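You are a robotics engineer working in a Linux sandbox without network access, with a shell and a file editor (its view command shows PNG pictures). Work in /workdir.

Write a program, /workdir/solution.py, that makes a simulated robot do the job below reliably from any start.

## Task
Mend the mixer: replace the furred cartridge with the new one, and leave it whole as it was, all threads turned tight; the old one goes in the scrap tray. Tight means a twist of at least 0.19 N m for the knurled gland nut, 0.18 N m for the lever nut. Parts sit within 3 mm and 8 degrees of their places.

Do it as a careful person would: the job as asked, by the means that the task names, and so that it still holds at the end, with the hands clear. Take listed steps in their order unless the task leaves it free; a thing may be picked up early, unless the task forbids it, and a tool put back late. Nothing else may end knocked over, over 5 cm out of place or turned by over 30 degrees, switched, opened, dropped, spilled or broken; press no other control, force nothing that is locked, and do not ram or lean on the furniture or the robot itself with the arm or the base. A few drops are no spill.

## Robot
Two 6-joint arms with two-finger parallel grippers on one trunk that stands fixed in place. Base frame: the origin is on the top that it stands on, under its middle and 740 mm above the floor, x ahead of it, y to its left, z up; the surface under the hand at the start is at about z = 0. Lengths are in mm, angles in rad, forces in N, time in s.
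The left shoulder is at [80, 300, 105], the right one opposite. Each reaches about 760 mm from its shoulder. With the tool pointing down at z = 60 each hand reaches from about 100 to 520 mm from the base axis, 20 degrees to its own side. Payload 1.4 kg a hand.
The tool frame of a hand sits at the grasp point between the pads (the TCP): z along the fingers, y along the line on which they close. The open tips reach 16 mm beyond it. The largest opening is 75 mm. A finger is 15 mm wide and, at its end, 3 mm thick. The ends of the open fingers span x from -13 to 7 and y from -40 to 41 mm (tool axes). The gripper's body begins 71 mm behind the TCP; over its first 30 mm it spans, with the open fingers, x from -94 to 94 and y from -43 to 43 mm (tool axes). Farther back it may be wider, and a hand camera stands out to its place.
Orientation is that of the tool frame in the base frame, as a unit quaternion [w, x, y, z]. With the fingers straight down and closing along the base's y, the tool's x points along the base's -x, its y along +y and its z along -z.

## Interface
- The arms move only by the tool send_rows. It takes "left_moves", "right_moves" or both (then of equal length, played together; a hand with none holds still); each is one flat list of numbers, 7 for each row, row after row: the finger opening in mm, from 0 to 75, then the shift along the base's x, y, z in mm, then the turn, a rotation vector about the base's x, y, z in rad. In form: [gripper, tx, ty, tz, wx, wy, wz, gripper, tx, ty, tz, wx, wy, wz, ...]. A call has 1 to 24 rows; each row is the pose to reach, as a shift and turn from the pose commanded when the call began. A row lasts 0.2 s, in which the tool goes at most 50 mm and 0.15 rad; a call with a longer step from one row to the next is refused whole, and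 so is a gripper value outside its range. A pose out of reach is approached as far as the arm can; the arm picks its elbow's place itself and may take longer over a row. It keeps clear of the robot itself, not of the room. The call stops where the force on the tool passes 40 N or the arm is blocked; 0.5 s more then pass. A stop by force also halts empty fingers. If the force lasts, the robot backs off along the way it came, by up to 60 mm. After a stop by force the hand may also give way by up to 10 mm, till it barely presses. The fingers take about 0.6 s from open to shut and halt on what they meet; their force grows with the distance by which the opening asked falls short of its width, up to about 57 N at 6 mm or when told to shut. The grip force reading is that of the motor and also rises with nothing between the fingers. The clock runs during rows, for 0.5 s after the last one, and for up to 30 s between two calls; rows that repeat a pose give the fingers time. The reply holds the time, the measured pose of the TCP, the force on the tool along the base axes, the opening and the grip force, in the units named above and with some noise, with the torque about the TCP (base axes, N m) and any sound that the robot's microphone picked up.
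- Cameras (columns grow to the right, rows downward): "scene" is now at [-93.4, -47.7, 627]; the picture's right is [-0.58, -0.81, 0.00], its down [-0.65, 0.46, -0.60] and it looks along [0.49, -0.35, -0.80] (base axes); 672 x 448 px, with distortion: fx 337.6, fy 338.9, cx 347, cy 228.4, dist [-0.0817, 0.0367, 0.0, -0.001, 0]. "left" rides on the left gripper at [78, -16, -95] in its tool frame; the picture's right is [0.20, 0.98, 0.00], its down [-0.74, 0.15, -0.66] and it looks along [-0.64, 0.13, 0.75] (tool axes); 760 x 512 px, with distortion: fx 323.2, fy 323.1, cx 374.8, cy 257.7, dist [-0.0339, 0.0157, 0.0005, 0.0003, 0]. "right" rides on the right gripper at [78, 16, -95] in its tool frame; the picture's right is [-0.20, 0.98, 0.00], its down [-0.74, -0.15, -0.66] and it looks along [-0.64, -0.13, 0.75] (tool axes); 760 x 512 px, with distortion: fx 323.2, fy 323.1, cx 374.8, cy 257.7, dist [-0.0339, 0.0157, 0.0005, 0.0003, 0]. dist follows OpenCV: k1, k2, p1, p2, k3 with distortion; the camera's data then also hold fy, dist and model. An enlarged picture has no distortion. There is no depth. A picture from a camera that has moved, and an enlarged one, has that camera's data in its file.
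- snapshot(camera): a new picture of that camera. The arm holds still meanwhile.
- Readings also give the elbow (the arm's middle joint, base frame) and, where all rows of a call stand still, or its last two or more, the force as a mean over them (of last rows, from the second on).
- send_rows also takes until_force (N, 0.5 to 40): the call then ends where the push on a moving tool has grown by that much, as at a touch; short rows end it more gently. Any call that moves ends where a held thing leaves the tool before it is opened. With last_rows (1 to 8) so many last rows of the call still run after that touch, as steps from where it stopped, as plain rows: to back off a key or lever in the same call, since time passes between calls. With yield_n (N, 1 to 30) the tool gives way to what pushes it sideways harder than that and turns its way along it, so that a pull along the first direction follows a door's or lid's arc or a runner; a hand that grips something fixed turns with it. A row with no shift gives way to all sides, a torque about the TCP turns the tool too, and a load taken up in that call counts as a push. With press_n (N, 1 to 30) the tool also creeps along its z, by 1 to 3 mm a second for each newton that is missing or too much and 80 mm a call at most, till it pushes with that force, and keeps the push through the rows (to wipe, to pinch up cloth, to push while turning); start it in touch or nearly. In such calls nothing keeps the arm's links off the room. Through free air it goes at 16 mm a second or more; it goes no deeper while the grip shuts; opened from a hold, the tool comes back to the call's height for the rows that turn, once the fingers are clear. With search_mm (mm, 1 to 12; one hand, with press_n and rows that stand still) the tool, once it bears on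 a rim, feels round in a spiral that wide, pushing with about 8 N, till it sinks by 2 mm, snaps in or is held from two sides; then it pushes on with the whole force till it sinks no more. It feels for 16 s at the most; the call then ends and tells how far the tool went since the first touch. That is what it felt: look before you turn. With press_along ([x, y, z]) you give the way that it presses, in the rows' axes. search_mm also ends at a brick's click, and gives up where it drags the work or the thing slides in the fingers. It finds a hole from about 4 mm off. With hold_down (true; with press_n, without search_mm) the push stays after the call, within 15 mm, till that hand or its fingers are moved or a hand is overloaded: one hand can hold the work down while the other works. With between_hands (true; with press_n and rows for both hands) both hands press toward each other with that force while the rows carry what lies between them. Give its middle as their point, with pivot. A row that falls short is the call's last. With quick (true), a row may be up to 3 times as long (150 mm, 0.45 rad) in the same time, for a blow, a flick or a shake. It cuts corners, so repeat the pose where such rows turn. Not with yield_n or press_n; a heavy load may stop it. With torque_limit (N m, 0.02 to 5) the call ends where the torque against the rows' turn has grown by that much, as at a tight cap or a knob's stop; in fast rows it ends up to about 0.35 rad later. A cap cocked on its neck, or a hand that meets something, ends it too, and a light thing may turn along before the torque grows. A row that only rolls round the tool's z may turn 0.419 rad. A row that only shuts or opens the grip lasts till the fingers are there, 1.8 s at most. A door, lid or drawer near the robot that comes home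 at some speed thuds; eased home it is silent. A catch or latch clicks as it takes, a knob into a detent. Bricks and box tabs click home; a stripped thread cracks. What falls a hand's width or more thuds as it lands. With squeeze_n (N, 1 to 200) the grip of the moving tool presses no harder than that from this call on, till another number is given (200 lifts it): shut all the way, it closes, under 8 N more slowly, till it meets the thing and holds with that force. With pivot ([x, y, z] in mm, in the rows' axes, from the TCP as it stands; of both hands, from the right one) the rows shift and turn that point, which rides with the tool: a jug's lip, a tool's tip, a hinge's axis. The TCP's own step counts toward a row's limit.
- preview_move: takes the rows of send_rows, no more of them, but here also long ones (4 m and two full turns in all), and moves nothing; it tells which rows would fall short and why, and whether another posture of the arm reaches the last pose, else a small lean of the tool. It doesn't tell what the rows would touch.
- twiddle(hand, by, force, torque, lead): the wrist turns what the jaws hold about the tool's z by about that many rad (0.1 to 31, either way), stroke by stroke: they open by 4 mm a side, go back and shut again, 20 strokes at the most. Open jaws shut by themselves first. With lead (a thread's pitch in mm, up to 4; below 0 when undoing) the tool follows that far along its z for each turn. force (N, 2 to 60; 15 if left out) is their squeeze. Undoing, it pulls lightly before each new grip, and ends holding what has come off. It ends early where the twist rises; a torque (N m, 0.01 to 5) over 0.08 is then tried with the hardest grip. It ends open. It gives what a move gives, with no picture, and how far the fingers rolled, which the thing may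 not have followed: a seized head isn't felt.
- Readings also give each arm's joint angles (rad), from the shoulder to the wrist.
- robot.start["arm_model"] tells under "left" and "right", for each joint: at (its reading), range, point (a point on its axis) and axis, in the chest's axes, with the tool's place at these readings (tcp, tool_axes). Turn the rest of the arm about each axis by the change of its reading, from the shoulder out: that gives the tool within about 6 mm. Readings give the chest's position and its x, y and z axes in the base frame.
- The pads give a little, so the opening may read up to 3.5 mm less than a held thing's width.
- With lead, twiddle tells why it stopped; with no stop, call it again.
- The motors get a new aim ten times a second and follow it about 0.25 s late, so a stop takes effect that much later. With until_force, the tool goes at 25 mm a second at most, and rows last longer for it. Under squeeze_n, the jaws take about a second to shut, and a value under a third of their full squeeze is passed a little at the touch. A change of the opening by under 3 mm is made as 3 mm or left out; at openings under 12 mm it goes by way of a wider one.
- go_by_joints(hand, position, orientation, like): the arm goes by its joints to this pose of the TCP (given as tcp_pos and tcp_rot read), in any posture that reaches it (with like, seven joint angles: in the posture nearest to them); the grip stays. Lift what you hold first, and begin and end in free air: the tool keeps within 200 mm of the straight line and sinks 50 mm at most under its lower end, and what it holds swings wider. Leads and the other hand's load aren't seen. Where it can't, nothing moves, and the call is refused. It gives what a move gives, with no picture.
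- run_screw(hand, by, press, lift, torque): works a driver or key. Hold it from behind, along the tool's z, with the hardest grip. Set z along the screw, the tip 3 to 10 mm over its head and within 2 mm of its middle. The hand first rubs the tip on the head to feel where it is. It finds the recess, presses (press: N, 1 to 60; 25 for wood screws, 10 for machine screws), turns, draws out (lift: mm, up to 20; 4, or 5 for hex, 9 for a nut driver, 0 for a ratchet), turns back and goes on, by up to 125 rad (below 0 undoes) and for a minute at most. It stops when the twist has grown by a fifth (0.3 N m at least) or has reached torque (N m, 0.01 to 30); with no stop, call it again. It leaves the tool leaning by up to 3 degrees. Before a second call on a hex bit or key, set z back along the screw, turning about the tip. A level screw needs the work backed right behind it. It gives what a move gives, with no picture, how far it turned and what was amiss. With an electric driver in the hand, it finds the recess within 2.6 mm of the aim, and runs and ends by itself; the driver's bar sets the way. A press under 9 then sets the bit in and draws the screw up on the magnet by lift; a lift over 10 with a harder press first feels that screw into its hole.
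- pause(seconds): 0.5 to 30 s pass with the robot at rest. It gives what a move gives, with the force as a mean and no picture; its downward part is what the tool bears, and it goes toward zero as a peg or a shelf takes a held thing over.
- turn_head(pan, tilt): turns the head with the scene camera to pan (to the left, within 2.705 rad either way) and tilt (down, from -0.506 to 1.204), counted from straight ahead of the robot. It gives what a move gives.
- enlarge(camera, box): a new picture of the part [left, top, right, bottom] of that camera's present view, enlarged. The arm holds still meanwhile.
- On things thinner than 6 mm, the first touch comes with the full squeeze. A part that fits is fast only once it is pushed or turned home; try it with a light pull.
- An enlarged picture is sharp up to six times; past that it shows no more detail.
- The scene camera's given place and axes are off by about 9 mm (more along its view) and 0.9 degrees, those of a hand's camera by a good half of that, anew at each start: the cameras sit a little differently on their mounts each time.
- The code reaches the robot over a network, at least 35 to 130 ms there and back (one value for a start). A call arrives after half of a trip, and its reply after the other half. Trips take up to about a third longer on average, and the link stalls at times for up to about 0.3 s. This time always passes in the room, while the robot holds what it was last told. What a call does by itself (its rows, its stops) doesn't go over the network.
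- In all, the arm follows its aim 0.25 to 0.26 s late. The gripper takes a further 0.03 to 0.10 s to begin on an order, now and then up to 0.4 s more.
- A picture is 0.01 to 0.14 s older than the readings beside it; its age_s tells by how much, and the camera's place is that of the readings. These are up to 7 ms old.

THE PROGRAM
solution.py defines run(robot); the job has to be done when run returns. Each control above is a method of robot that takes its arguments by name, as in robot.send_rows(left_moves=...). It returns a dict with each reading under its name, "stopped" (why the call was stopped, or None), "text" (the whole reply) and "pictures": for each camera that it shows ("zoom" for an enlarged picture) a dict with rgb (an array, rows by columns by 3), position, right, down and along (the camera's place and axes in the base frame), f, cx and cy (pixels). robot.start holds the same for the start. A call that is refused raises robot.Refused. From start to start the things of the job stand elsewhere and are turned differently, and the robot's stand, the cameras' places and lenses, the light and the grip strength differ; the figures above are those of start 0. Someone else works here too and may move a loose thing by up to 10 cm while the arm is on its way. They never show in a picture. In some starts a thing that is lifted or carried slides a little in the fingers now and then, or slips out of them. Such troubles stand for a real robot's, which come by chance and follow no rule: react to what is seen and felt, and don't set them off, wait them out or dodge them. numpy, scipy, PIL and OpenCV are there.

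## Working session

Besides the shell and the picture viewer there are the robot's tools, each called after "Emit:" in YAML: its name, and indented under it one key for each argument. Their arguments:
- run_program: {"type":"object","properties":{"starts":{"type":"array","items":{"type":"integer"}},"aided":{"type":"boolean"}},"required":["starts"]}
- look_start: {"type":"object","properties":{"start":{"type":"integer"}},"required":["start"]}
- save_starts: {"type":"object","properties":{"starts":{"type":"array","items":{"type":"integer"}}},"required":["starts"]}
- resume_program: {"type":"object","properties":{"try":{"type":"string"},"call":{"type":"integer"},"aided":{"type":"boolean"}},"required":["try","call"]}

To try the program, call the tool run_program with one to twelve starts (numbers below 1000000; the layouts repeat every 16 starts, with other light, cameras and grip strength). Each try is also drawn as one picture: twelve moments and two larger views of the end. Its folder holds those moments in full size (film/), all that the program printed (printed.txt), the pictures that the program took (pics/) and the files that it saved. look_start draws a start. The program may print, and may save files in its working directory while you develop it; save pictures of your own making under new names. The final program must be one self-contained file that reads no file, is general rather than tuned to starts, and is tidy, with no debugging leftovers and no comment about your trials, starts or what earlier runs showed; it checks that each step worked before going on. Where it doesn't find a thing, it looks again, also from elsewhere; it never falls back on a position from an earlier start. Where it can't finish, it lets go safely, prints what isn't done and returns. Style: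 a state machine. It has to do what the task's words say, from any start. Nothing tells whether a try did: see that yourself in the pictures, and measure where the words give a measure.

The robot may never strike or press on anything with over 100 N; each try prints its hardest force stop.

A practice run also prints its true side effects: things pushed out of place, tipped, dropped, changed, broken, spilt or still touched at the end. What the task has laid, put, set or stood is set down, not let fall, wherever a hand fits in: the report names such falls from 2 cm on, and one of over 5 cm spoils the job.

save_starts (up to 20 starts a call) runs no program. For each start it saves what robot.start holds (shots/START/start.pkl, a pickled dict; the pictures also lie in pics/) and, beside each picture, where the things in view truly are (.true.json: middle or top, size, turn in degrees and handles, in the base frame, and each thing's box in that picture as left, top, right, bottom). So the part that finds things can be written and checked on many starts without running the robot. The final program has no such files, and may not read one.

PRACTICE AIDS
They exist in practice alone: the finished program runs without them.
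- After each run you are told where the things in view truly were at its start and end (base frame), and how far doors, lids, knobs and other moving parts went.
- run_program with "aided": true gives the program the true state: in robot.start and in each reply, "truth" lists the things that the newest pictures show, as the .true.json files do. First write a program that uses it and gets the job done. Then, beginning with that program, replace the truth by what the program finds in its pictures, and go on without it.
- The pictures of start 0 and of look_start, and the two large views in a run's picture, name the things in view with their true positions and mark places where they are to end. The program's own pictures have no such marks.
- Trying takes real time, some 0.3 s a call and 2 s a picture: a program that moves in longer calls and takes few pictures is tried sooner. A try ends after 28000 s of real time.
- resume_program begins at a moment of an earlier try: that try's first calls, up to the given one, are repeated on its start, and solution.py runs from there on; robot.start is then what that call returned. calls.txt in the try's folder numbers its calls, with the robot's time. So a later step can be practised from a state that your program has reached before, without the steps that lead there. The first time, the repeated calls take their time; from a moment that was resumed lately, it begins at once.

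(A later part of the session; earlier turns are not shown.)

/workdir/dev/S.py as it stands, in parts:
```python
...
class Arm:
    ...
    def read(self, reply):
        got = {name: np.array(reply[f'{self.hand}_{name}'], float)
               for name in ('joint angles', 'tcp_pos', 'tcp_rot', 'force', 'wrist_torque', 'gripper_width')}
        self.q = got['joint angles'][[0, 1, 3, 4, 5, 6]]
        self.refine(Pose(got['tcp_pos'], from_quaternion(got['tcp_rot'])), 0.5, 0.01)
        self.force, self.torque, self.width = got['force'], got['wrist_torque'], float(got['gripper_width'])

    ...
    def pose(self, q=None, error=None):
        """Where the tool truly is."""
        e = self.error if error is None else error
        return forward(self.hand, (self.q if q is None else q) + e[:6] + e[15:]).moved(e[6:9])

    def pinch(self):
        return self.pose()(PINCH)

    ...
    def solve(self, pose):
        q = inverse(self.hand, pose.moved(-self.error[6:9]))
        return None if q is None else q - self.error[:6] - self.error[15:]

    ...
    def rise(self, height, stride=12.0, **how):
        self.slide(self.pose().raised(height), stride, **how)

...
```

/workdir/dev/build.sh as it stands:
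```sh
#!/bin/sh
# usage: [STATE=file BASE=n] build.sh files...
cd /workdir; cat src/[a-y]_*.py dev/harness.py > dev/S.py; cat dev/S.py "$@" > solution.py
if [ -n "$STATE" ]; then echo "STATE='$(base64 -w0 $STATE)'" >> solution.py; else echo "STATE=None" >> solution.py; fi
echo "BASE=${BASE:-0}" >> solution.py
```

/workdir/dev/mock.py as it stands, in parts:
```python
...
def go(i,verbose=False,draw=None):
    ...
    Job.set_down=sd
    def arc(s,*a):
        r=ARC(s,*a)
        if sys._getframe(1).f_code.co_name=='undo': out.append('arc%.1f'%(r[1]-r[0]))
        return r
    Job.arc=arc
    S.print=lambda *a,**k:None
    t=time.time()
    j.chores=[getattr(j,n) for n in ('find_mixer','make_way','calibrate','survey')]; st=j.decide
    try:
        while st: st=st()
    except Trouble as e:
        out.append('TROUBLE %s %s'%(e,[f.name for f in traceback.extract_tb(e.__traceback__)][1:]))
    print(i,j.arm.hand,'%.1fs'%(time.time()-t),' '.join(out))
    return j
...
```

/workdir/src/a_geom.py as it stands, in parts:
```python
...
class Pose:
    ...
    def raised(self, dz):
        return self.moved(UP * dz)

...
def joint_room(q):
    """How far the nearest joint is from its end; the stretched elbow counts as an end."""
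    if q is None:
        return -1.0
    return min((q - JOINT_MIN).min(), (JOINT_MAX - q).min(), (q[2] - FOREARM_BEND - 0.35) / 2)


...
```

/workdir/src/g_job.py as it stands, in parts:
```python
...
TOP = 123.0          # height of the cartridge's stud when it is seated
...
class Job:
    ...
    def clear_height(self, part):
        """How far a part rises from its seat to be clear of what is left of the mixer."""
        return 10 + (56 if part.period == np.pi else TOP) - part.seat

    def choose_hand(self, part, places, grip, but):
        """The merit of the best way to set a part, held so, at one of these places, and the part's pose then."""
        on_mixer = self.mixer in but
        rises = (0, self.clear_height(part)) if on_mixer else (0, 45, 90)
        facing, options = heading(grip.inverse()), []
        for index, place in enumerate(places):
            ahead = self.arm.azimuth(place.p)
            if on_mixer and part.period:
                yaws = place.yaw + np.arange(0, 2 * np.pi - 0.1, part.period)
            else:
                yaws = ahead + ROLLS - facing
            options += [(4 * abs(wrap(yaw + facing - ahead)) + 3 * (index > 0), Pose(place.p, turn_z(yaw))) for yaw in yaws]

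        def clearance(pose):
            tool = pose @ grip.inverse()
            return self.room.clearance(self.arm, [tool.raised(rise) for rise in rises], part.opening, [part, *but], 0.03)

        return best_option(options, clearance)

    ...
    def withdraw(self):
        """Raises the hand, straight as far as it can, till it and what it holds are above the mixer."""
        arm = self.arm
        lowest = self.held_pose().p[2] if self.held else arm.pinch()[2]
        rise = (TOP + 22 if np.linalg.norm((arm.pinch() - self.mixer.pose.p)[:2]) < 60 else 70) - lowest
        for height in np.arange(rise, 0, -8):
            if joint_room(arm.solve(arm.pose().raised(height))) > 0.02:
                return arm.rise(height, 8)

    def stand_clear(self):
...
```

```bash
cd /workdir; sed -i "s/st=j.decide$/state=j.decide/; s/while st: st=st()/while state: state=state()/" dev/mock.py; grep -n "state" dev/mock.py; dev/build.sh dev/w.py; time python3 dev/mock.py 2>&1 | tail -40
```

```text
54:    j.chores=[getattr(j,n) for n in ('find_mixer','make_way','calibrate','survey')]; state=j.decide
56:        while state: state=state()
0 right 3.5s lev(-0.0 -0.2) arc3.6 ->(384,-144) lev(-0.8 -0.2) ->(151,91) chr(-0.0 -0.2) ->(384,-72) red(-0.0 -0.2) ->(408,-216) gla(-0.0 -0.2) arc3.8 ->(252,84) whi(-0.0 -0.2) ->(240,-228) fur(-0.0 -0.2) ->(318,-307) new(0.2 -0.2) whi(1.2 -0.2) gla(-0.0 -0.2) red(-0.0 -0.2) chr(0.4 -0.2) lev(-0.0 -0.2) lev(-0.0 -0.2)
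1 left 4.8s lev(-0.0 -0.2) arc3.2 ->(240,84) lev(0.5 -0.2) ->(404,339) chr(-0.0 -0.2) ->(144,72) red(-0.0 -0.2) ->(252,156) gla(-0.0 -0.2) arc3.8 ->(360,276) whi(-0.0 -0.2) ->(264,288) fur(-0.0 -0.8) ->(330,-190) new(0.2 -0.2) whi(0.2 -0.2) gla(-1.2 -0.2) red(0.4 -0.2) chr(-0.0 -0.2) lev(-0.0 -0.2) lev(-0.8 -0.2)
2 right 4.8s lev(-0.0 -0.3) arc2.2 ->(144,-36) lev(-0.4 -0.2) ->(237,-95) chr(-0.0 -0.3) ->(312,-36) red(-0.0 -0.2) ->(192,-60) gla(-0.0 -0.3) arc3.6 ->(264,-204) whi(-0.0 -0.2) ->(120,24) fur(-0.0 -0.2) ->(403,-148) new(-0.0 -0.3) whi(-0.2 -0.2) gla(-0.0 -0.2) red(1.2 -0.2) chr(-0.0 -0.3) lev(0.0 -0.3) lev(0.0 -0.3)
3 right 3.7s lev(-0.0 -0.2) arc3.6 ->(168,-84) lev(-0.6 -0.2) ->(178,67) chr(-0.0 -0.2) ->(276,48) red(-0.0 -0.2) ->(300,-276) gla(-0.0 -0.2) arc3.8 ->(192,-144) whi(-0.0 -0.2) ->(396,-252) fur(-0.0 -0.2) ->(376,-364) new(-0.0 -0.2) whi(0.2 -0.2) gla(-1.2 -0.2) red(-0.6 -0.2) chr(-0.0 -0.2) lev(-0.0 -0.2) lev(0.4 -0.2)
4 right 3.4s lev(0.0 -0.2) arc3.6 ->(300,-348) lev(-0.5 -0.2) ->(230,53) chr(-0.0 -0.2) ->(132,-60) red(-0.0 -0.2) ->(276,-24) gla(0.0 -0.2) arc4.0 ->(372,-120) whi(-0.0 -0.2) ->(372,-324) fur(-0.0 -0.2) ->(230,-490) new(-0.0 -0.2) whi(-0.0 -0.2) gla(-0.4 -0.2) red(-0.0 -0.2) chr(0.0 -0.2) lev(-0.0 -0.2) lev(-0.0 -0.2)
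5 right 4.8s lev(-0.0 -0.3) arc2.4 ->(144,-48) lev(-0.5 -0.2) ->(237,-95) chr(-0.0 -0.3) ->(300,-180) red(-0.0 -0.2) ->(120,12) gla(-0.0 -0.2) arc3.8 ->(408,-204) whi(-0.0 -0.2) ->(156,-108) fur(-0.0 -0.2) ->(373,-47) new(-0.0 -0.5) whi(0.8 -0.2) gla(-0.0 -0.2) red(-0.2 -0.2) chr(-0.0 -0.3) lev(0.0 -0.3) lev(0.2 -0.2)
6 left 4.7s lev(-0.0 -0.2) arc3.4 ->(216,120) lev(0.5 -0.2) ->(380,353) chr(-0.0 -0.2) ->(132,72) red(-0.0 -0.2) ->(348,288) gla(-0.0 -0.2) arc3.8 ->(240,180) whi(-0.0 -0.2) ->(420,288) fur(-0.0 -0.6) ->(310,-170) new(0.4 -0.2) whi(0.4 -0.2) gla(0.8 -0.2) red(-1.6 -0.2) chr(-0.0 -0.2) lev(-0.0 -0.2) lev(-1.2 -0.2)
7 left 4.2s lev(-0.0 -0.2) arc3.2 ->(228,96) lev(0.5 -0.2) ->(380,340) chr(-0.0 -0.2) ->(216,0) red(-0.0 -0.2) ->(144,72) gla(-0.0 -0.2) arc3.8 ->(240,168) whi(-0.0 -0.2) ->(348,276) fur(-0.0 -0.6) ->(310,-170) new(-0.0 -0.2) whi(-1.4 -0.2) gla(-0.0 -0.2) red(-0.0 -0.2) chr(-0.0 -0.2) lev(-0.0 -0.2) lev(-0.8 -0.1)
8 right 6.4s lev(0.0 -0.3) arc2.4 ->(312,-48) lev(-0.4 -0.2) ->(238,-107) chr(0.0 -0.3) ->(180,-72) red(-0.0 -0.2) ->(276,-204) gla(-0.0 -0.2) arc3.8 ->(372,12) whi(-0.0 -0.2) ->(336,-264) fur(-0.0 -0.2) ->(403,-148) new(-0.2 -0.1) TROUBLE a pose is out of reach ['fit', 'back_off', 'rise', 'slide', 'reach']
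9 right 3.7s lev(0.0 -0.2) arc3.4 ->(192,-60) lev(-0.6 -0.2) ->(177,79) chr(0.0 -0.2) ->(264,-300) red(0.0 -0.2) ->(216,-108) gla(0.0 -0.2) arc3.8 ->(216,0) whi(0.0 -0.2) ->(444,-168) fur(0.0 -0.2) ->(412,-309) new(-0.6 -0.2) whi(-0.0 -0.2) gla(0.8 -0.2) red(-1.0 -0.2) chr(-0.2 -0.2) lev(-0.0 -0.2) lev(-0.0 -0.2)
10 right 3.8s lev(-0.0 -0.2) arc3.6 ->(132,-72) lev(-0.7 -0.2) ->(177,91) chr(-0.0 -0.2) ->(372,-120) red(-0.0 -0.2) ->(228,24) gla(-0.0 -0.2) arc3.8 ->(384,-348) whi(-0.0 -0.2) ->(360,-216) fur(-0.0 -0.2) ->(230,-440) new(0.0 -0.2) whi(-0.4 -0.2) gla(-0.0 -0.2) red(-0.0 -0.2) chr(0.4 -0.2) lev(0.0 -0.2) lev(0.0 -0.2)
11 right 4.6s lev(0.0 -0.3) arc2.6 ->(144,-48) lev(-0.4 -0.2) ->(238,-107) chr(-0.0 -0.3) ->(300,-72) red(-0.0 -0.2) ->(120,0) gla(-0.0 -0.2) arc3.8 ->(288,-228) whi(-0.0 -0.2) ->(192,-72) fur(0.0 -0.2) ->(403,-148) new(0.2 -0.2) whi(1.0 -0.2) gla(-0.0 -0.2) red(-0.2 -0.2) chr(-0.0 -0.3) lev(0.0 -0.2) lev(-0.0 -0.3)
12 right 4.0s lev(-0.0 -0.2) arc2.4 ->(228,-108) lev(-0.2 -0.2) ->(318,-191) chr(-0.0 -0.3) ->(372,-120) red(-0.0 -0.2) ->(288,-132) gla(-0.0 -0.2) arc3.8 ->(132,108) whi(-0.0 -0.2) ->(312,-288) fur(-0.0 -0.2) ->(474,-219) new(-0.0 -0.2) whi(0.0 -0.2) gla(-0.0 -0.2) red(-0.2 -0.2) chr(-0.0 -0.3) lev(-0.0 -0.2) lev(0.4 -0.3)
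13 right 3.9s lev(-0.0 -0.2) arc3.6 ->(180,-96) lev(-0.4 -0.2) ->(256,40) chr(-0.0 -0.2) ->(300,-36) red(-0.0 -0.2) ->(408,-216) gla(-0.0 -0.2) arc3.8 ->(156,36) whi(-0.0 -0.2) ->(420,-144) fur(-0.0 -0.2) ->(280,-490) new(-0.0 -0.2) whi(-0.4 -0.2) gla(-0.0 -0.2) red(0.4 -0.2) chr(-0.0 -0.2) lev(0.0 -0.2) lev(-0.0 -0.2)
14 right 4.8s lev(-0.0 -0.3) arc2.4 ->(144,-48) lev(-0.5 -0.2) ->(251,-108) chr(-0.0 -0.3) ->(312,-192) red(0.0 -0.2) ->(120,12) gla(0.0 -0.2) arc3.8 ->(180,-96) whi(0.0 -0.2) ->(408,-156) fur(0.0 -0.2) ->(347,-21) new(-0.0 -0.4) whi(-0.6 -0.2) gla(1.0 -0.2) red(-0.2 -0.2) chr(-0.0 -0.3) lev(0.0 -0.3) lev(-0.0 -0.3)
15 right 3.2s lev(-0.0 -0.2) arc3.6 ->(384,-204) lev(-0.7 -0.2) ->(177,79) chr(0.0 -0.2) ->(132,-72) red(0.0 -0.2) ->(384,-288) gla(0.0 -0.2) arc3.8 ->(252,24) whi(0.0 -0.2) ->(396,-384) fur(-0.0 -0.2) ->(252,-315) new(-0.0 -0.2) whi(-0.0 -0.2) gla(-0.0 -0.2) red(-0.2 -0.2) chr(-0.0 -0.2) lev(-0.0 -0.2) lev(0.2 -0.2)
real	1m9.016s
user	1m8.710s
sys	0m0.215s
```

```bash
cd /workdir; cat src/b_vision.py
```

```text
# ---------------------------------------------------------------- pictures

class View:
    """A picture with its lens and the pose of its camera (axes: right, down, along)."""

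    def __init__(self, picture, pose=None):
        if pose is None:
            u, _, v = np.linalg.svd(np.array([picture[k] for k in ('right', 'down', 'along')], float).T)
            pose = Pose(picture['position'], u @ v)
        self.pose = pose
        self.focal = vec(picture['f'], picture.get('fy', picture['f']))
        self.centre = vec(picture['cx'], picture['cy'])
        self.lens = np.array(picture.get('dist', np.zeros(5)), float)
        self.image = picture['rgb'].astype(np.float32)
        self.size = vec(*self.image.shape[1::-1])
        self.blind = np.zeros(self.image.shape[:2], np.uint8)

    def local_pixels(self, points):
        z = np.maximum(points[..., 2], 1.0)
        x, y = points[..., 0] / z, points[..., 1] / z
        r2 = np.minimum(x * x + y * y, 4.0)
        k1, k2, p1, p2, k3 = self.lens
        gain = 1 + r2 * (k1 + r2 * (k2 + r2 * k3))
        bent = [x * gain + 2 * p1 * x * y + p2 * (r2 + 2 * x * x), y * gain + p1 * (r2 + 2 * y * y) + 2 * p2 * x * y]
        return np.stack(bent, -1) * self.focal + self.centre

    def pixels(self, points, pose=None):
        pose = pose or self.pose
        return self.local_pixels((np.asarray(points, float) - pose.p) @ pose.R)

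    def rays(self, pixels):
        pixels = np.asarray(pixels, float)
        flat = (pixels - self.centre) / self.focal
        one = np.ones(flat.shape[:-1] + (1,))
        for _ in range(6):
            flat = flat - (self.local_pixels(100 * np.concatenate([flat, one], -1)) - pixels) / self.focal
        return unit(np.concatenate([flat, one], -1) @ self.pose.R.T)

    def on_level(self, pixels, z):
        rays = self.rays(pixels)
        return self.pose.p + rays * (z - self.pose.p[2]) / np.minimum(rays[..., 2:], -1e-3)

    def shows(self, pixels, margin=4):
        """Which pixels lie in the picture and are not covered."""
        inside = np.clip(pixels, margin, self.size - 1 - margin)
        return (inside == pixels).all(-1) & (self.blind[inside[..., 1].astype(int), inside[..., 0].astype(int)] == 0)

    def cover(self, points, margin):
        """Marks the outline of these points, widened by so many mm, as showing nothing of use."""
        hull = cv2.convexHull(np.clip(self.pixels(points), -8000, 8000).astype(np.int32))
        cv2.fillConvexPoly(self.blind, hull, 1)
        cv2.polylines(self.blind, [hull], True, 1, int(2 * margin * self.pixels_per_mm(points.mean(0))) + 1)

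    def colours(self, pixels, image=None):
        uv = np.asarray(pixels, np.float32)
        grid = uv.reshape(-1, uv.shape[-2], 2)
        found = cv2.remap(self.image if image is None else image, grid[..., 0], grid[..., 1], cv2.INTER_LINEAR,
                          borderMode=cv2.BORDER_REPLICATE)
        return found.reshape(uv.shape[:-1] + (3,))

    def pixels_per_mm(self, point):
        return self.focal[0] / max((point - self.pose.p) @ self.pose.R[:, 2], 20.0)

    def balance(self, gain):
        """Scale the colours so that the green mat has its usual tone; gain serves where too little mat shows."""
        pixels = np.stack(np.meshgrid(*(np.arange(4, n, 8) for n in self.size)), -1)
        near = np.linalg.norm((self.on_level(pixels, 0) - self.pose.p)[..., :2], axis=-1) < 450
        some = self.colours(pixels)[near]
        mat = some[(some[:, 1] > 1.1 * some[:, 0]) & (some[:, 1] > 1.02 * some[:, 2]) & (some[:, 1] > 60)]
        if len(mat) > 0.08 * near.size:
            gain = np.float32([126, 157, 134]) / np.median(mat[mat[:, 1] >= np.median(mat[:, 1])], 0)
        self.image = self.image * gain
        return gain


def is_mat(c):
    return (c[..., 1] > 1.06 * c[..., 0]) & (c[..., 1] > 0.98 * c[..., 2]) & (c[..., 1] > 30)


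def is_wood(c):
    r, g, b = c[..., 0], c[..., 1], c[..., 2]
    return (r > 1.04 * g) & (r < 1.55 * g) & (b < 0.86 * g) & (r > 40)


def is_grey(c):
    return (c[..., 2] > 0.78 * c[..., 1]) & (c[..., 0] < 1.2 * c[..., 1])


def is_red(c):
    r, g, b = c[..., 0], c[..., 1], c[..., 2]
    return (r > 1.7 * g) & (r > 1.7 * b) & (r > 50) & (b > 0.6 * g)


def is_blue(c):
    return (c[..., 2] > 1.25 * c[..., 1]) & (c[..., 2] > 1.5 * c[..., 0]) & (c[..., 2] > 45)


def is_dot(c):
    return is_red(c) | is_blue(c)


def is_orange(c):
    r, g, b = c[..., 0], c[..., 1], c[..., 2]
    return (r > 1.4 * g) & (r < 2.6 * g) & (b < 0.55 * g) & (r > 70)


def is_brass(c):
    return (c[..., 2] < 0.6 * c[..., 1]) & (c[..., 0] > 0.85 * c[..., 1]) & (c[..., 0] < 1.8 * c[..., 1])


def is_white(c):
    return (c.min(-1) > 110) & (np.ptp(c, axis=-1) < 0.18 * c.max(-1)) & (c[..., 0] > 0.94 * c[..., 1])


def is_not_white(c):
    return ~is_white(c)


def is_not_mat(c):
    return ~is_mat(c)


def is_dark(c):
    return (c.max(-1) < 100) & (np.ptp(c, axis=-1) < 26)


class Edge:
    """A kind of edge: a score that falls across it by `least` or more, and a test of the colours on its two sides.

    A score with three channels may change either way.
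    """

    def __init__(self, score, least, sides):
        self.score, self.least, self.sides = score, least, sides

    def find(self, view, pixels, normals, reach):
        """The offset of the best such edge along each normal, and whether there is one."""
        half = int(2 * (reach + 3))
        t = np.arange(-half, half + 1) * 0.5
        colours = view.colours(pixels[:, None] + normals[:, None] * t[None, :, None])
        fall = -6 * gaussian_filter1d(self.score(colours), 2, axis=1, order=1, mode='nearest')
        fall = np.linalg.norm(fall, axis=2) if fall.ndim == 3 else fall
        smooth = gaussian_filter1d(colours, 1.5, axis=1, mode='nearest')
        peak = (fall >= np.roll(fall, 1, 1)) & (fall > np.roll(fall, -1, 1)) & (fall > self.least)
        peak &= self.sides(np.roll(smooth, 5, 1), np.roll(smooth, -5, 1)) & (np.abs(t) <= reach)
        merit = np.where(peak, np.minimum(fall, 4 * self.least) * (1 - 0.6 * np.abs(t) / reach), 0)
        k, row = np.clip(merit.argmax(1), 1, len(t) - 2), np.arange(len(pixels))
        a, b, c = fall[row, k - 1], fall[row, k], fall[row, k + 1]
        offset = t[k] + 0.25 * (a - c) / np.minimum(a - 2 * b + c, -1e-6)
        return offset, (merit[row, k] > 0) & view.shows(pixels + normals * offset[:, None])


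WOOD_EDGE = Edge(lambda c: c[..., 0] - 0.8 * c[..., 1], 10, lambda a, b: is_wood(a) & is_mat(b))
SCREW_EDGE = Edge(lambda c: c[..., 2] - 0.6 * c[..., 0], 10, lambda a, b: is_grey(a) & (b[..., 2] < 0.86 * b[..., 1]))
RED_EDGE = Edge(lambda c: c[..., 0] - 1.3 * c[..., 1], 20, lambda a, b: is_red(a) & ~is_red(b) & ~is_dark(b))
BLUE_EDGE = Edge(lambda c: c[..., 2] - 0.7 * c[..., 0], 20, lambda a, b: is_blue(a) & ~is_blue(b) & ~is_dark(b))
ANY_EDGE = Edge(lambda c: c, 14, lambda a, b: True)
DARK_EDGE = Edge(lambda c: -c.max(-1), 25, lambda a, b: is_dark(a) & (b.max(-1) > a.max(-1) + 30))


def circle(radius, z, count=48, at=(0, 0)):
    a = np.arange(count) * 2 * np.pi / count
    return np.stack([at[0] + radius * np.cos(a), at[1] + radius * np.sin(a), np.full(count, float(z))], 1)


def drum(radius, z0, z1, count=48, at=(0, 0)):
    return np.vstack([circle(radius, z0, count, at), circle(radius, z1, count, at)])


def block(xs, ys, zs):
    return np.array([[x, y, z] for x in xs for y in ys for z in zs], float)


def edge_normals(project, points, along):
    d = project(points + 0.05 * unit(along)) - project(points - 0.05 * unit(along))
    return unit(np.stack([d[:, 1], -d[:, 0]], 1))


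class Solid:
    """A convex solid whose outline shows as a kind of edge; gap is the spacing of the probes in mm."""

    def __init__(self, corners, edge, gap=1.5):
        self.corners, self.edge, self.gap = corners, edge, gap

    def probes(self, project):
        hull = cv2.convexHull(project(self.corners).astype(np.float32), returnPoints=False).ravel()
        start, step = self.corners[hull], self.corners[np.roll(hull, -1)] - self.corners[hull]
        length = np.maximum(np.linalg.norm(step, axis=1), 1e-6)
        ends = np.cumsum(length)
        s = np.arange(self.gap / 2, ends[-1], self.gap)
        k = np.searchsorted(ends, s)
        points = start[k] + step[k] * (1 - (ends[k] - s) / length[k])[:, None]
        return points, edge_normals(project, points, step[k])


class Lines:
    """Points on fixed edges, with the directions in which these run."""

    def __init__(self, points, along, edge):
        self.points, self.along, self.edge = points, along, edge

    def probes(self, project):
        return self.points, edge_normals(project, self.points, self.along)


class Fit:
    """Moves the parameters x of project(x, points) until the shapes lie on their edges in the view.

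    spread is the covariance of x beforehand; reaches are the search widths in mm, coarse to fine.
    Afterwards `weight` is the information that the picture gave, and `share` the part of each outline found.
    """

    def __init__(self, view, project, shapes, spread, reaches, scale, start=None):
        prior = np.linalg.inv(spread)
        self.x = np.zeros(len(prior)) if start is None else start
        for reach in reaches:
            reach = max(reach * scale, 2.0)
            points, normals, seen, owner, counts = self.measure(view, project, shapes, reach)
            noise = max(reach / 5, 0.15 * scale, 0.4)
            for _ in range(5):
                miss, slope = jacobian(lambda x: ((project(x, points) - seen) * normals).sum(1), self.x)
                weights = 1 / (1 + (miss / noise) ** 2) ** 2 / (3 * noise) ** 2
                self.weight = slope.T @ (slope * weights[:, None])
                self.x = self.x - np.linalg.solve(self.weight + prior, slope.T @ (weights * miss) + prior @ self.x)
        good = np.abs(miss) < 2.2 * noise
        self.count = np.bincount(owner[good], minlength=len(shapes))
        self.share, self.shown = self.count / np.maximum(counts, 1), counts
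        self.spread = np.linalg.inv(self.weight + prior)
        self.seen, self.miss = seen, miss / scale

    def measure(self, view, project, shapes, reach):
        found, counts = [], []
        for i, shape in enumerate(shapes):
            points, normals = shape.probes(lambda p: project(self.x, p))
            pixels = project(self.x, points)
            offset, ok = shape.edge.find(view, pixels, normals, reach)
            found.append((points[ok], normals[ok], (pixels + normals * offset[:, None])[ok], np.full(ok.sum(), i)))
            counts.append(view.shows(pixels).sum())
        return [np.concatenate(column) for column in zip(*found)] + [np.array(counts)]


# ---------------------------------------------------------------- the fingers and the mixer's board

def nominal_mount(hand):
    """The pose of a hand's camera in its tool frame, as built."""
    s = -SIDE[hand]
    along = unit(vec(-0.6431, -0.1332 * s, 0.7541))
    right = unit(np.cross(along, UP))
    return Pose([77.8, 16.1 * s, -95.1], np.array([right, np.cross(along, right), along]).T)


FINGER_CORNERS = np.array([[5.1, 0.04, 15.4], [5.75, 2.71, 16.2], [5.9, 7.58, -11.7], [6.1, 23.55, -50.4],
                           [-5.2, 0.07, 15.6], [-37.1, 1.44, -19.55], [-17.9, 0.1, 1.6]])
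FINGER_LINES = [(1, 2, 0.15, 0.9, 14, 1), (2, 3, 0.1, 0.75, 20, 1), (0, 1, 0.3, 0.7, 3, 1),
                (0, 4, 0.3, 0.8, 6, -1), (4, 6, 0.15, 0.9, 10, -1), (6, 5, 0.1, 1.0, 10, -1)]


def finger_outline(opening):
    shapes = []
    for side in (1, -1):
        corners = FINGER_CORNERS * [1, side, 1] + [0, side * opening / 2, 0]
        for i, j, first, last, count, sense in FINGER_LINES:
            t = np.linspace(first, last, count)[:, None]
            along = np.tile((corners[j] - corners[i]) * side * sense, (count, 1))
            shapes.append(Lines(corners[i] * (1 - t) + corners[j] * t, along, DARK_EDGE))
    return shapes


def finger_corners(opening):
    corners = np.vstack([FINGER_CORNERS, block((6, -45), (0, 23), (-50,))]) + [0, opening / 2, 0]
    return corners, corners * [1, -1, 1]


BOARD_CORNERS = block((-60.2, 60.2), (-95.2, 95.2), (0, 10))
BOARD_SHAPES = [Solid(BOARD_CORNERS, WOOD_EDGE, 3.0)]
BOARD_SHAPES += [Solid(circle(3.7, 11.5, 24, (x, y)), SCREW_EDGE, 1.0) for x in (-50, 50) for y in (-85, 85)]
BOARD_SHAPES += [Solid(drum(10.2, 62.3 * s, 78.2 * s, 32)[:, [0, 2, 1]] + 21 * UP, edge, 2.5)
                 for s, edge in ((1, RED_EDGE), (-1, BLUE_EDGE))]
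```

```bash
cd /workdir; python3 - <<'E'
import re
p='src/g_job.py'; s=open(p).read()
s=s.replace("""        rises = (0, self.clear_height(part)) if on_mixer else (0, 45, 90)
""","""        rises = (0, max(self.clear_height(part), TOP + 16 - part.seat - part.hold)) if on_mixer else (0, 45, 90)
""")
s=s.replace("""        rise = (TOP + 22 if np.linalg.norm((arm.pinch() - self.mixer.pose.p)[:2]) < 60 else 70) - lowest
        for height in np.arange(rise, 0, -8):
            if joint_room(arm.solve(arm.pose().raised(height))) > 0.02:
                return arm.rise(height, 8)
""","""        arm.rise((TOP + 22 if np.linalg.norm((arm.pinch() - self.mixer.pose.p)[:2]) < 60 else 70) - lowest, 8)
""") if False else s
open(p,'w').write(s)
E
dev/build.sh dev/w.py; python3 dev/mock.py 8 2 5 2>&1 | cut -c1-60,250-
```

```text
8 right 8.2s lev(0.0 -0.3) arc2.4 ->(312,-48) lev(-0.4 -0.2)(-0.0 -0.2) red(-0.0 -0.2) chr(0.2 -0.3) lev(0.0 -0.2) lev(-0.0 -0.2)
2 right 5.1s lev(-0.0 -0.3) arc2.2 ->(144,-36) lev(-0.4 -0.2a(-0.0 -0.2) red(1.2 -0.2) chr(-0.0 -0.3) lev(0.0 -0.3) lev(0.0 -0.3)
5 right 5.0s lev(-0.0 -0.3) arc2.4 ->(144,-48) lev(-0.5 -0.2a(-0.0 -0.2) red(-0.2 -0.2) chr(-0.0 -0.3) lev(0.0 -0.3) lev(0.2 -0.2)
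```

Emit:
run_program:
  starts: [0,1,2,3,4,5,12,13]
  aided: true

```text
start 0: the program ran to its end; ended at 1169 s after 735 calls; force stops 0; side effects: none; picture: runs/025_start0/film.png
truly, at the start (base frame, mm): new cartridge middle [136.0, -95.0, 45.0], turned -165.0 degrees; chrome sleeve middle [250.0, -80.0, 69.0], turned -90.0 degrees; mixer lever middle [222.0, -80.0, 108.0], turned -90.0 degrees; lever nut middle [250.0, -80.0, 124.0], turned -90.0 degrees; scrap tray top [318.0, -307.0, 4.0], turned 112.0 degrees; scrap tray middle [318.0, -307.0, 13.0], turned 112.0 degrees; leaflet middle [544.0, -32.0, 133.0], turned -84.0 degrees
truly, at the end (base frame, mm): chrome sleeve middle [250.0, -80.0, 69.0], turned -90.0 degrees; mixer lever middle [222.0, -79.0, 108.0], turned -94.0 degrees; lever nut middle [250.0, -80.0, 124.0], turned -161.0 degrees; furred cartridge middle [319.0, -309.0, 49.0], turned -141.0 degrees; scrap tray top [318.0, -307.0, 4.0], turned 112.0 degrees; scrap tray middle [318.0, -307.0, 13.0], turned 112.0 degrees; leaflet middle [544.0, -32.0, 133.0], turned -84.0 degrees
end The mixer is mended.

start 1: the program ran to its end; ended at 1307 s after 872 calls; force stops 2, the hardest at 45 N; side effects: none; picture: runs/025_start1/film.png
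truly, at the start (base frame, mm): new cartridge middle [270.0, -25.0, 45.0], turned 147.0 degrees; chrome sleeve middle [350.0, 120.0, 69.0], turned -90.0 degrees; mixer lever middle [322.0, 120.0, 108.0], turned -90.0 degrees; lever nut middle [350.0, 120.0, 124.0], turned -90.0 degrees; scrap tray top [330.0, -190.0, 4.0], turned -90.0 degrees; scrap tray middle [330.0, -190.0, 13.0], turned -90.0 degrees; leaflet middle [647.0, 132.0, 133.0], turned -84.0 degrees; body wash bottle middle [135.0, -460.0, 52.0], turned -81.0 degrees
truly, at the end (base frame, mm): chrome sleeve middle [350.0, 120.0, 69.0], turned -93.0 degrees; mixer lever middle [322.0, 121.0, 108.0], turned -94.0 degrees; lever nut middle [350.0, 120.0, 124.0], turned -161.0 degrees; furred cartridge middle [315.0, -186.0, 49.0], turned -133.0 degrees; scrap tray top [330.0, -190.0, 4.0], turned -90.0 degrees; scrap tray middle [330.0, -190.0, 13.0], turned -90.0 degrees; leaflet middle [647.0, 132.0, 133.0], turned -84.0 degrees
   [101] stopped in row 10 (left hand): the force on the tool passed its limit at 45 N (the readings are from after the stop); the commanded pose is now the measured one
[101] TROUBLE stopped in row 10 (left hand): the force on the tool passed its limit at 45 N (the reading ['park', 'set_down', 'travel', 'follow', 'send']
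   [162] stopped in row 21 (left hand): the force on the tool passed its limit at 43 N (the readings are from after the stop); the commanded pose is now the measured one
[162] TROUBLE stopped in row 21 (left hand): the force on the tool passed its limit at 43 N (the reading ['park', 'set_down', 'slide', 'follow', 'send']
   [302] stopped in row 1 (left hand): the held thing left the tool; the commanded pose is now the measured one
[302] TROUBLE stopped in row 1 (left hand): the held thing left the tool; the commanded pose is now the  ['_run_code', 'take_hold', 'close_on', 'grip', 'send']
end The mixer is mended.

start 2: the program ran to its end; ended at 914 s after 595 calls; force stops 0; side effects: none; picture: runs/025_start2/film.png
truly, at the start (base frame, mm): new cartridge middle [475.0, -62.0, 45.0], turned -152.0 degrees; chrome sleeve middle [198.0, 85.0, 69.0], turned -45.0 degrees; mixer lever middle [178.0, 65.0, 108.0], turned -45.0 degrees; lever nut middle [198.0, 85.0, 124.0], turned -45.0 degrees; scrap tray top [403.0, -148.0, 4.0], turned -45.0 degrees; scrap tray middle [403.0, -148.0, 13.0], turned -45.0 degrees; body wash bottle middle [456.0, -477.0, 52.0], turned -36.0 degrees; leaflet middle [320.0, 329.0, 133.0], turned -55.0 degrees
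truly, at the end (base frame, mm): new cartridge middle [198.0, 85.0, 79.0], turned -44.0 degrees; scald stop ring middle [198.0, 84.0, 90.0], turned 154.0 degrees; chrome sleeve middle [321.0, -37.0, 29.0], turned -70.0 degrees; mixer lever middle [228.0, -122.0, 8.0], turned -44.0 degrees; knurled gland nut middle [198.0, 85.0, 67.0], turned 34.0 degrees; lever nut middle [142.0, -41.0, 8.0], turned 44.0 degrees; furred cartridge middle [399.0, -155.0, 49.0], turned -92.0 degrees; scrap tray top [403.0, -148.0, 4.0], turned -45.0 degrees; scrap tray middle [403.0, -148.0, 13.0], turned -45.0 degrees; leaflet middle [320.0, 329.0, 133.0], turned -55.0 degrees
   [383] stopped in row 19 (right hand): the held thing left the tool; the commanded pose is now the measured one
[383] TROUBLE stopped in row 19 (right hand): the held thing left the tool; the commanded pose is now th ['_run_code', 'start_thread', 'screw', 'follow', 'send']
[571] TROUBLE the chrome sleeve is not where it was ['_run_module_as_main', '_run_code', 'fetch', 'approach']
[582] TROUBLE the chrome sleeve is not where it was ['_run_module_as_main', '_run_code', 'fetch', 'approach']
[593] TROUBLE the chrome sleeve is not where it was ['_run_module_as_main', '_run_code', 'fetch', 'approach']
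end Not done: the chrome sleeve is not fitted; the lever is not fitted; the lever nut is not fitted

start 3: the program ran to its end; ended at 1153 s after 769 calls; force stops 0; side effects: none; picture: runs/025_start3/film.png
truly, at the start (base frame, mm): new cartridge middle [460.0, -189.0, 45.0], turned -152.0 degrees; chrome sleeve middle [300.0, -130.0, 69.0], turned -90.0 degrees; mixer lever middle [272.0, -130.0, 108.0], turned -90.0 degrees; lever nut middle [300.0, -130.0, 124.0], turned -90.0 degrees; scrap tray top [376.0, -364.0, 4.0], turned 61.0 degrees; scrap tray middle [376.0, -364.0, 13.0], turned 61.0 degrees; leaflet middle [616.0, -116.0, 133.0], turned -91.0 degrees
truly, at the end (base frame, mm): chrome sleeve middle [300.0, -130.0, 69.0], turned -90.0 degrees; mixer lever middle [272.0, -129.0, 108.0], turned -94.0 degrees; lever nut middle [300.0, -130.0, 124.0], turned 108.0 degrees; furred cartridge middle [378.0, -366.0, 49.0], turned -137.0 degrees; scrap tray top [376.0, -364.0, 4.0], turned 61.0 degrees; scrap tray middle [376.0, -364.0, 13.0], turned 61.0 degrees; leaflet middle [616.0, -116.0, 133.0], turned -91.0 degrees
[518] TROUBLE the lever is not where it was ['_run_module_as_main', '_run_code', 'fetch', 'approach']
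end The mixer is mended.

start 4: the program ran to its end; ended at 775 s after 500 calls; force stops 0; side effects: none; picture: runs/025_start4/film.png
truly, at the start (base frame, mm): new cartridge middle [358.0, -217.0, 45.0], turned 134.0 degrees; chrome sleeve middle [250.0, -180.0, 69.0], turned -90.0 degrees; mixer lever middle [222.0, -180.0, 108.0], turned -90.0 degrees; lever nut middle [250.0, -180.0, 124.0], turned -90.0 degrees; leaflet middle [546.0, -182.0, 133.0], turned -93.0 degrees; scrap tray middle [230.0, -490.0, 13.0], turned -90.0 degrees
truly, at the end (base frame, mm): new cartridge middle [250.0, -180.0, 79.0], turned 89.0 degrees; scald stop ring middle [250.0, -180.0, 90.0], turned -91.0 degrees; chrome sleeve middle [327.0, -359.0, 29.0], turned -133.0 degrees; mixer lever middle [163.0, 33.0, 8.0], turned -18.0 degrees; knurled gland nut middle [250.0, -180.0, 67.0], turned -10.0 degrees; lever nut middle [254.0, -18.0, 8.0], turned 6.0 degrees; furred cartridge middle [228.0, -496.0, 49.0], turned -170.0 degrees; scrap tray middle [230.0, -490.0, 13.0], turned -90.0 degrees; leaflet middle [546.0, -182.0, 133.0], turned -93.0 degrees
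[471] TROUBLE the chrome sleeve is not where it was ['_run_module_as_main', '_run_code', 'fetch', 'approach']
[480] TROUBLE the chrome sleeve is not where it was ['_run_module_as_main', '_run_code', 'fetch', 'approach']
[489] TROUBLE the chrome sleeve is not where it was ['_run_module_as_main', '_run_code', 'fetch', 'approach']
[498] TROUBLE the chrome sleeve is not where it was ['_run_module_as_main', '_run_code', 'fetch', 'approach']
end Not done: the chrome sleeve is not fitted; the lever is not fitted; the lever nut is not fitted

start 5: the program ran to its end; ended at 418 s after 229 calls; force stops 0; side effects: none; picture: runs/025_start5/film.png
truly, at the start (base frame, mm): new cartridge middle [311.0, 151.0, 45.0], turned 117.0 degrees; chrome sleeve middle [198.0, 85.0, 69.0], turned -45.0 degrees; mixer lever middle [178.0, 65.0, 108.0], turned -45.0 degrees; lever nut middle [198.0, 85.0, 124.0], turned -45.0 degrees; scrap tray top [373.0, -47.0, 4.0], turned -21.0 degrees; leaflet middle [317.0, 373.0, 133.0], turned -40.0 degrees; body wash bottle middle [456.0, -477.0, 52.0], turned -36.0 degrees; scrap tray middle [373.0, -47.0, 13.0], turned -21.0 degrees
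truly, at the end (base frame, mm): new cartridge middle [311.0, 151.0, 45.0], turned 117.0 degrees; pressure ring middle [133.0, 32.0, 4.0], turned -29.0 degrees; scald stop ring middle [275.0, -34.0, 5.0], turned -134.0 degrees; chrome sleeve middle [279.0, -187.0, 29.0], turned -90.0 degrees; mixer lever middle [218.0, -110.0, 8.0], turned -52.0 degrees; lever nut middle [143.0, -51.0, 8.0], turned 38.0 degrees; furred cartridge middle [198.0, 85.0, 79.0], turned -44.0 degrees; scrap tray top [373.0, -47.0, 4.0], turned -21.0 degrees; scrap tray middle [373.0, -47.0, 13.0], turned -21.0 degrees; leaflet middle [317.0, 373.0, 133.0], turned -40.0 degrees
   [218] stopped in row 13 (right hand): the held thing left the tool; the commanded pose is now the measured one
[218] TROUBLE stopped in row 13 (right hand): the held thing left the tool; the commanded pose is now th ['park', 'set_down', 'travel', 'follow', 'send']
[221] TROUBLE the white ring is lost ['_run_module_as_main', '_run_code', 'hunt']
[224] TROUBLE the white ring is lost ['_run_module_as_main', '_run_code', 'hunt']
[227] TROUBLE the white ring is lost ['_run_module_as_main', '_run_code', 'hunt']
end Not done: the furred cartridge is not in the tray; the new cartridge is not fitted; the white ring is not fitted; the gland nut is not fitted; the red ring is not fitted; the chrome sleeve is not fitt

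start 12: the program ran to its end; ended at 1152 s after 774 calls; force stops 0; side effects: none; picture: runs/025_start12/film.png
truly, at the start (base frame, mm): new cartridge middle [130.0, -50.0, 45.0], turned -25.0 degrees; chrome sleeve middle [269.0, 14.0, 69.0], turned -45.0 degrees; mixer lever middle [249.0, -6.0, 108.0], turned -45.0 degrees; lever nut middle [269.0, 14.0, 124.0], turned -45.0 degrees; scrap tray top [474.0, -219.0, 4.0], turned -45.0 degrees; scrap tray middle [474.0, -219.0, 13.0], turned -45.0 degrees; leaflet middle [484.0, 98.0, 133.0], turned -39.0 degrees; body wash bottle middle [527.0, -548.0, 52.0], turned -36.0 degrees
truly, at the end (base frame, mm): chrome sleeve middle [269.0, 14.0, 69.0], turned -45.0 degrees; mixer lever middle [248.0, -5.0, 108.0], turned -49.0 degrees; lever nut middle [269.0, 14.0, 124.0], turned -93.0 degrees; furred cartridge middle [473.0, -223.0, 49.0], turned -92.0 degrees; scrap tray top [474.0, -219.0, 4.0], turned -45.0 degrees; scrap tray middle [474.0, -219.0, 13.0], turned -45.0 degrees; leaflet middle [484.0, 98.0, 133.0], turned -39.0 degrees
end The mixer is mended.

start 13: the program ran to its end; ended at 276 s after 179 calls; force stops 0; side effects: none; picture: runs/025_start13/film.png
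truly, at the start (base frame, mm): new cartridge middle [334.0, -344.0, 45.0], turned -130.0 degrees; chrome sleeve middle [300.0, -180.0, 69.0], turned -90.0 degrees; mixer lever middle [272.0, -180.0, 108.0], turned -90.0 degrees; lever nut middle [300.0, -180.0, 124.0], turned -90.0 degrees; leaflet middle [547.0, -270.0, 133.0], turned -103.0 degrees; scrap tray middle [280.0, -490.0, 13.0], turned -90.0 degrees
truly, at the end (base frame, mm): new cartridge middle [334.0, -344.0, 45.0], turned -130.0 degrees; scald stop ring middle [300.0, -180.0, 90.0], turned -91.0 degrees; chrome sleeve middle [269.0, -12.0, 29.0], turned -66.0 degrees; mixer lever middle [200.0, 22.0, 8.0], turned -27.0 degrees; knurled gland nut middle [300.0, -180.0, 67.0], turned -90.0 degrees; lever nut middle [174.0, -104.0, 8.0], turned 116.0 degrees; furred cartridge middle [300.0, -180.0, 79.0], turned -90.0 degrees; leaflet middle [547.0, -270.0, 133.0], turned -103.0 degrees; scrap tray middle [280.0, -490.0, 13.0], turned -90.0 degrees
   [47] stopped in row 8 (right hand): the held thing left the tool; the commanded pose is now the measured one
[47] TROUBLE stopped in row 8 (right hand): the held thing left the tool; the commanded pose is now the ['_run_code', 'undo', 'screw', 'follow', 'send']
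[164] TROUBLE the fingers missed the red ring ['_run_module_as_main', '_run_code', 'take_hold', 'close_on']
   [165] stopped in row 2 (right hand): the held thing left the tool; the commanded pose is now the measured one
[165] TROUBLE stopped in row 2 (right hand): the held thing left the tool; the commanded pose is now the ['_run_module_as_main', '_run_code', 'recover', 'bear', 'send']
   [177] stopped in row 1 (right hand): the held thing left the tool; the commanded pose is now the measured one
[177] TROUBLE stopped in row 1 (right hand): the held thing left the tool; the commanded pose is now the ['_run_code', 'take_hold', 'close_on', 'grip', 'send']
end Not done: the furred cartridge is not in the tray; the new cartridge is not fitted; the chrome sleeve is not fitted; the lever is not fitted; the lever nut is not fitted
```

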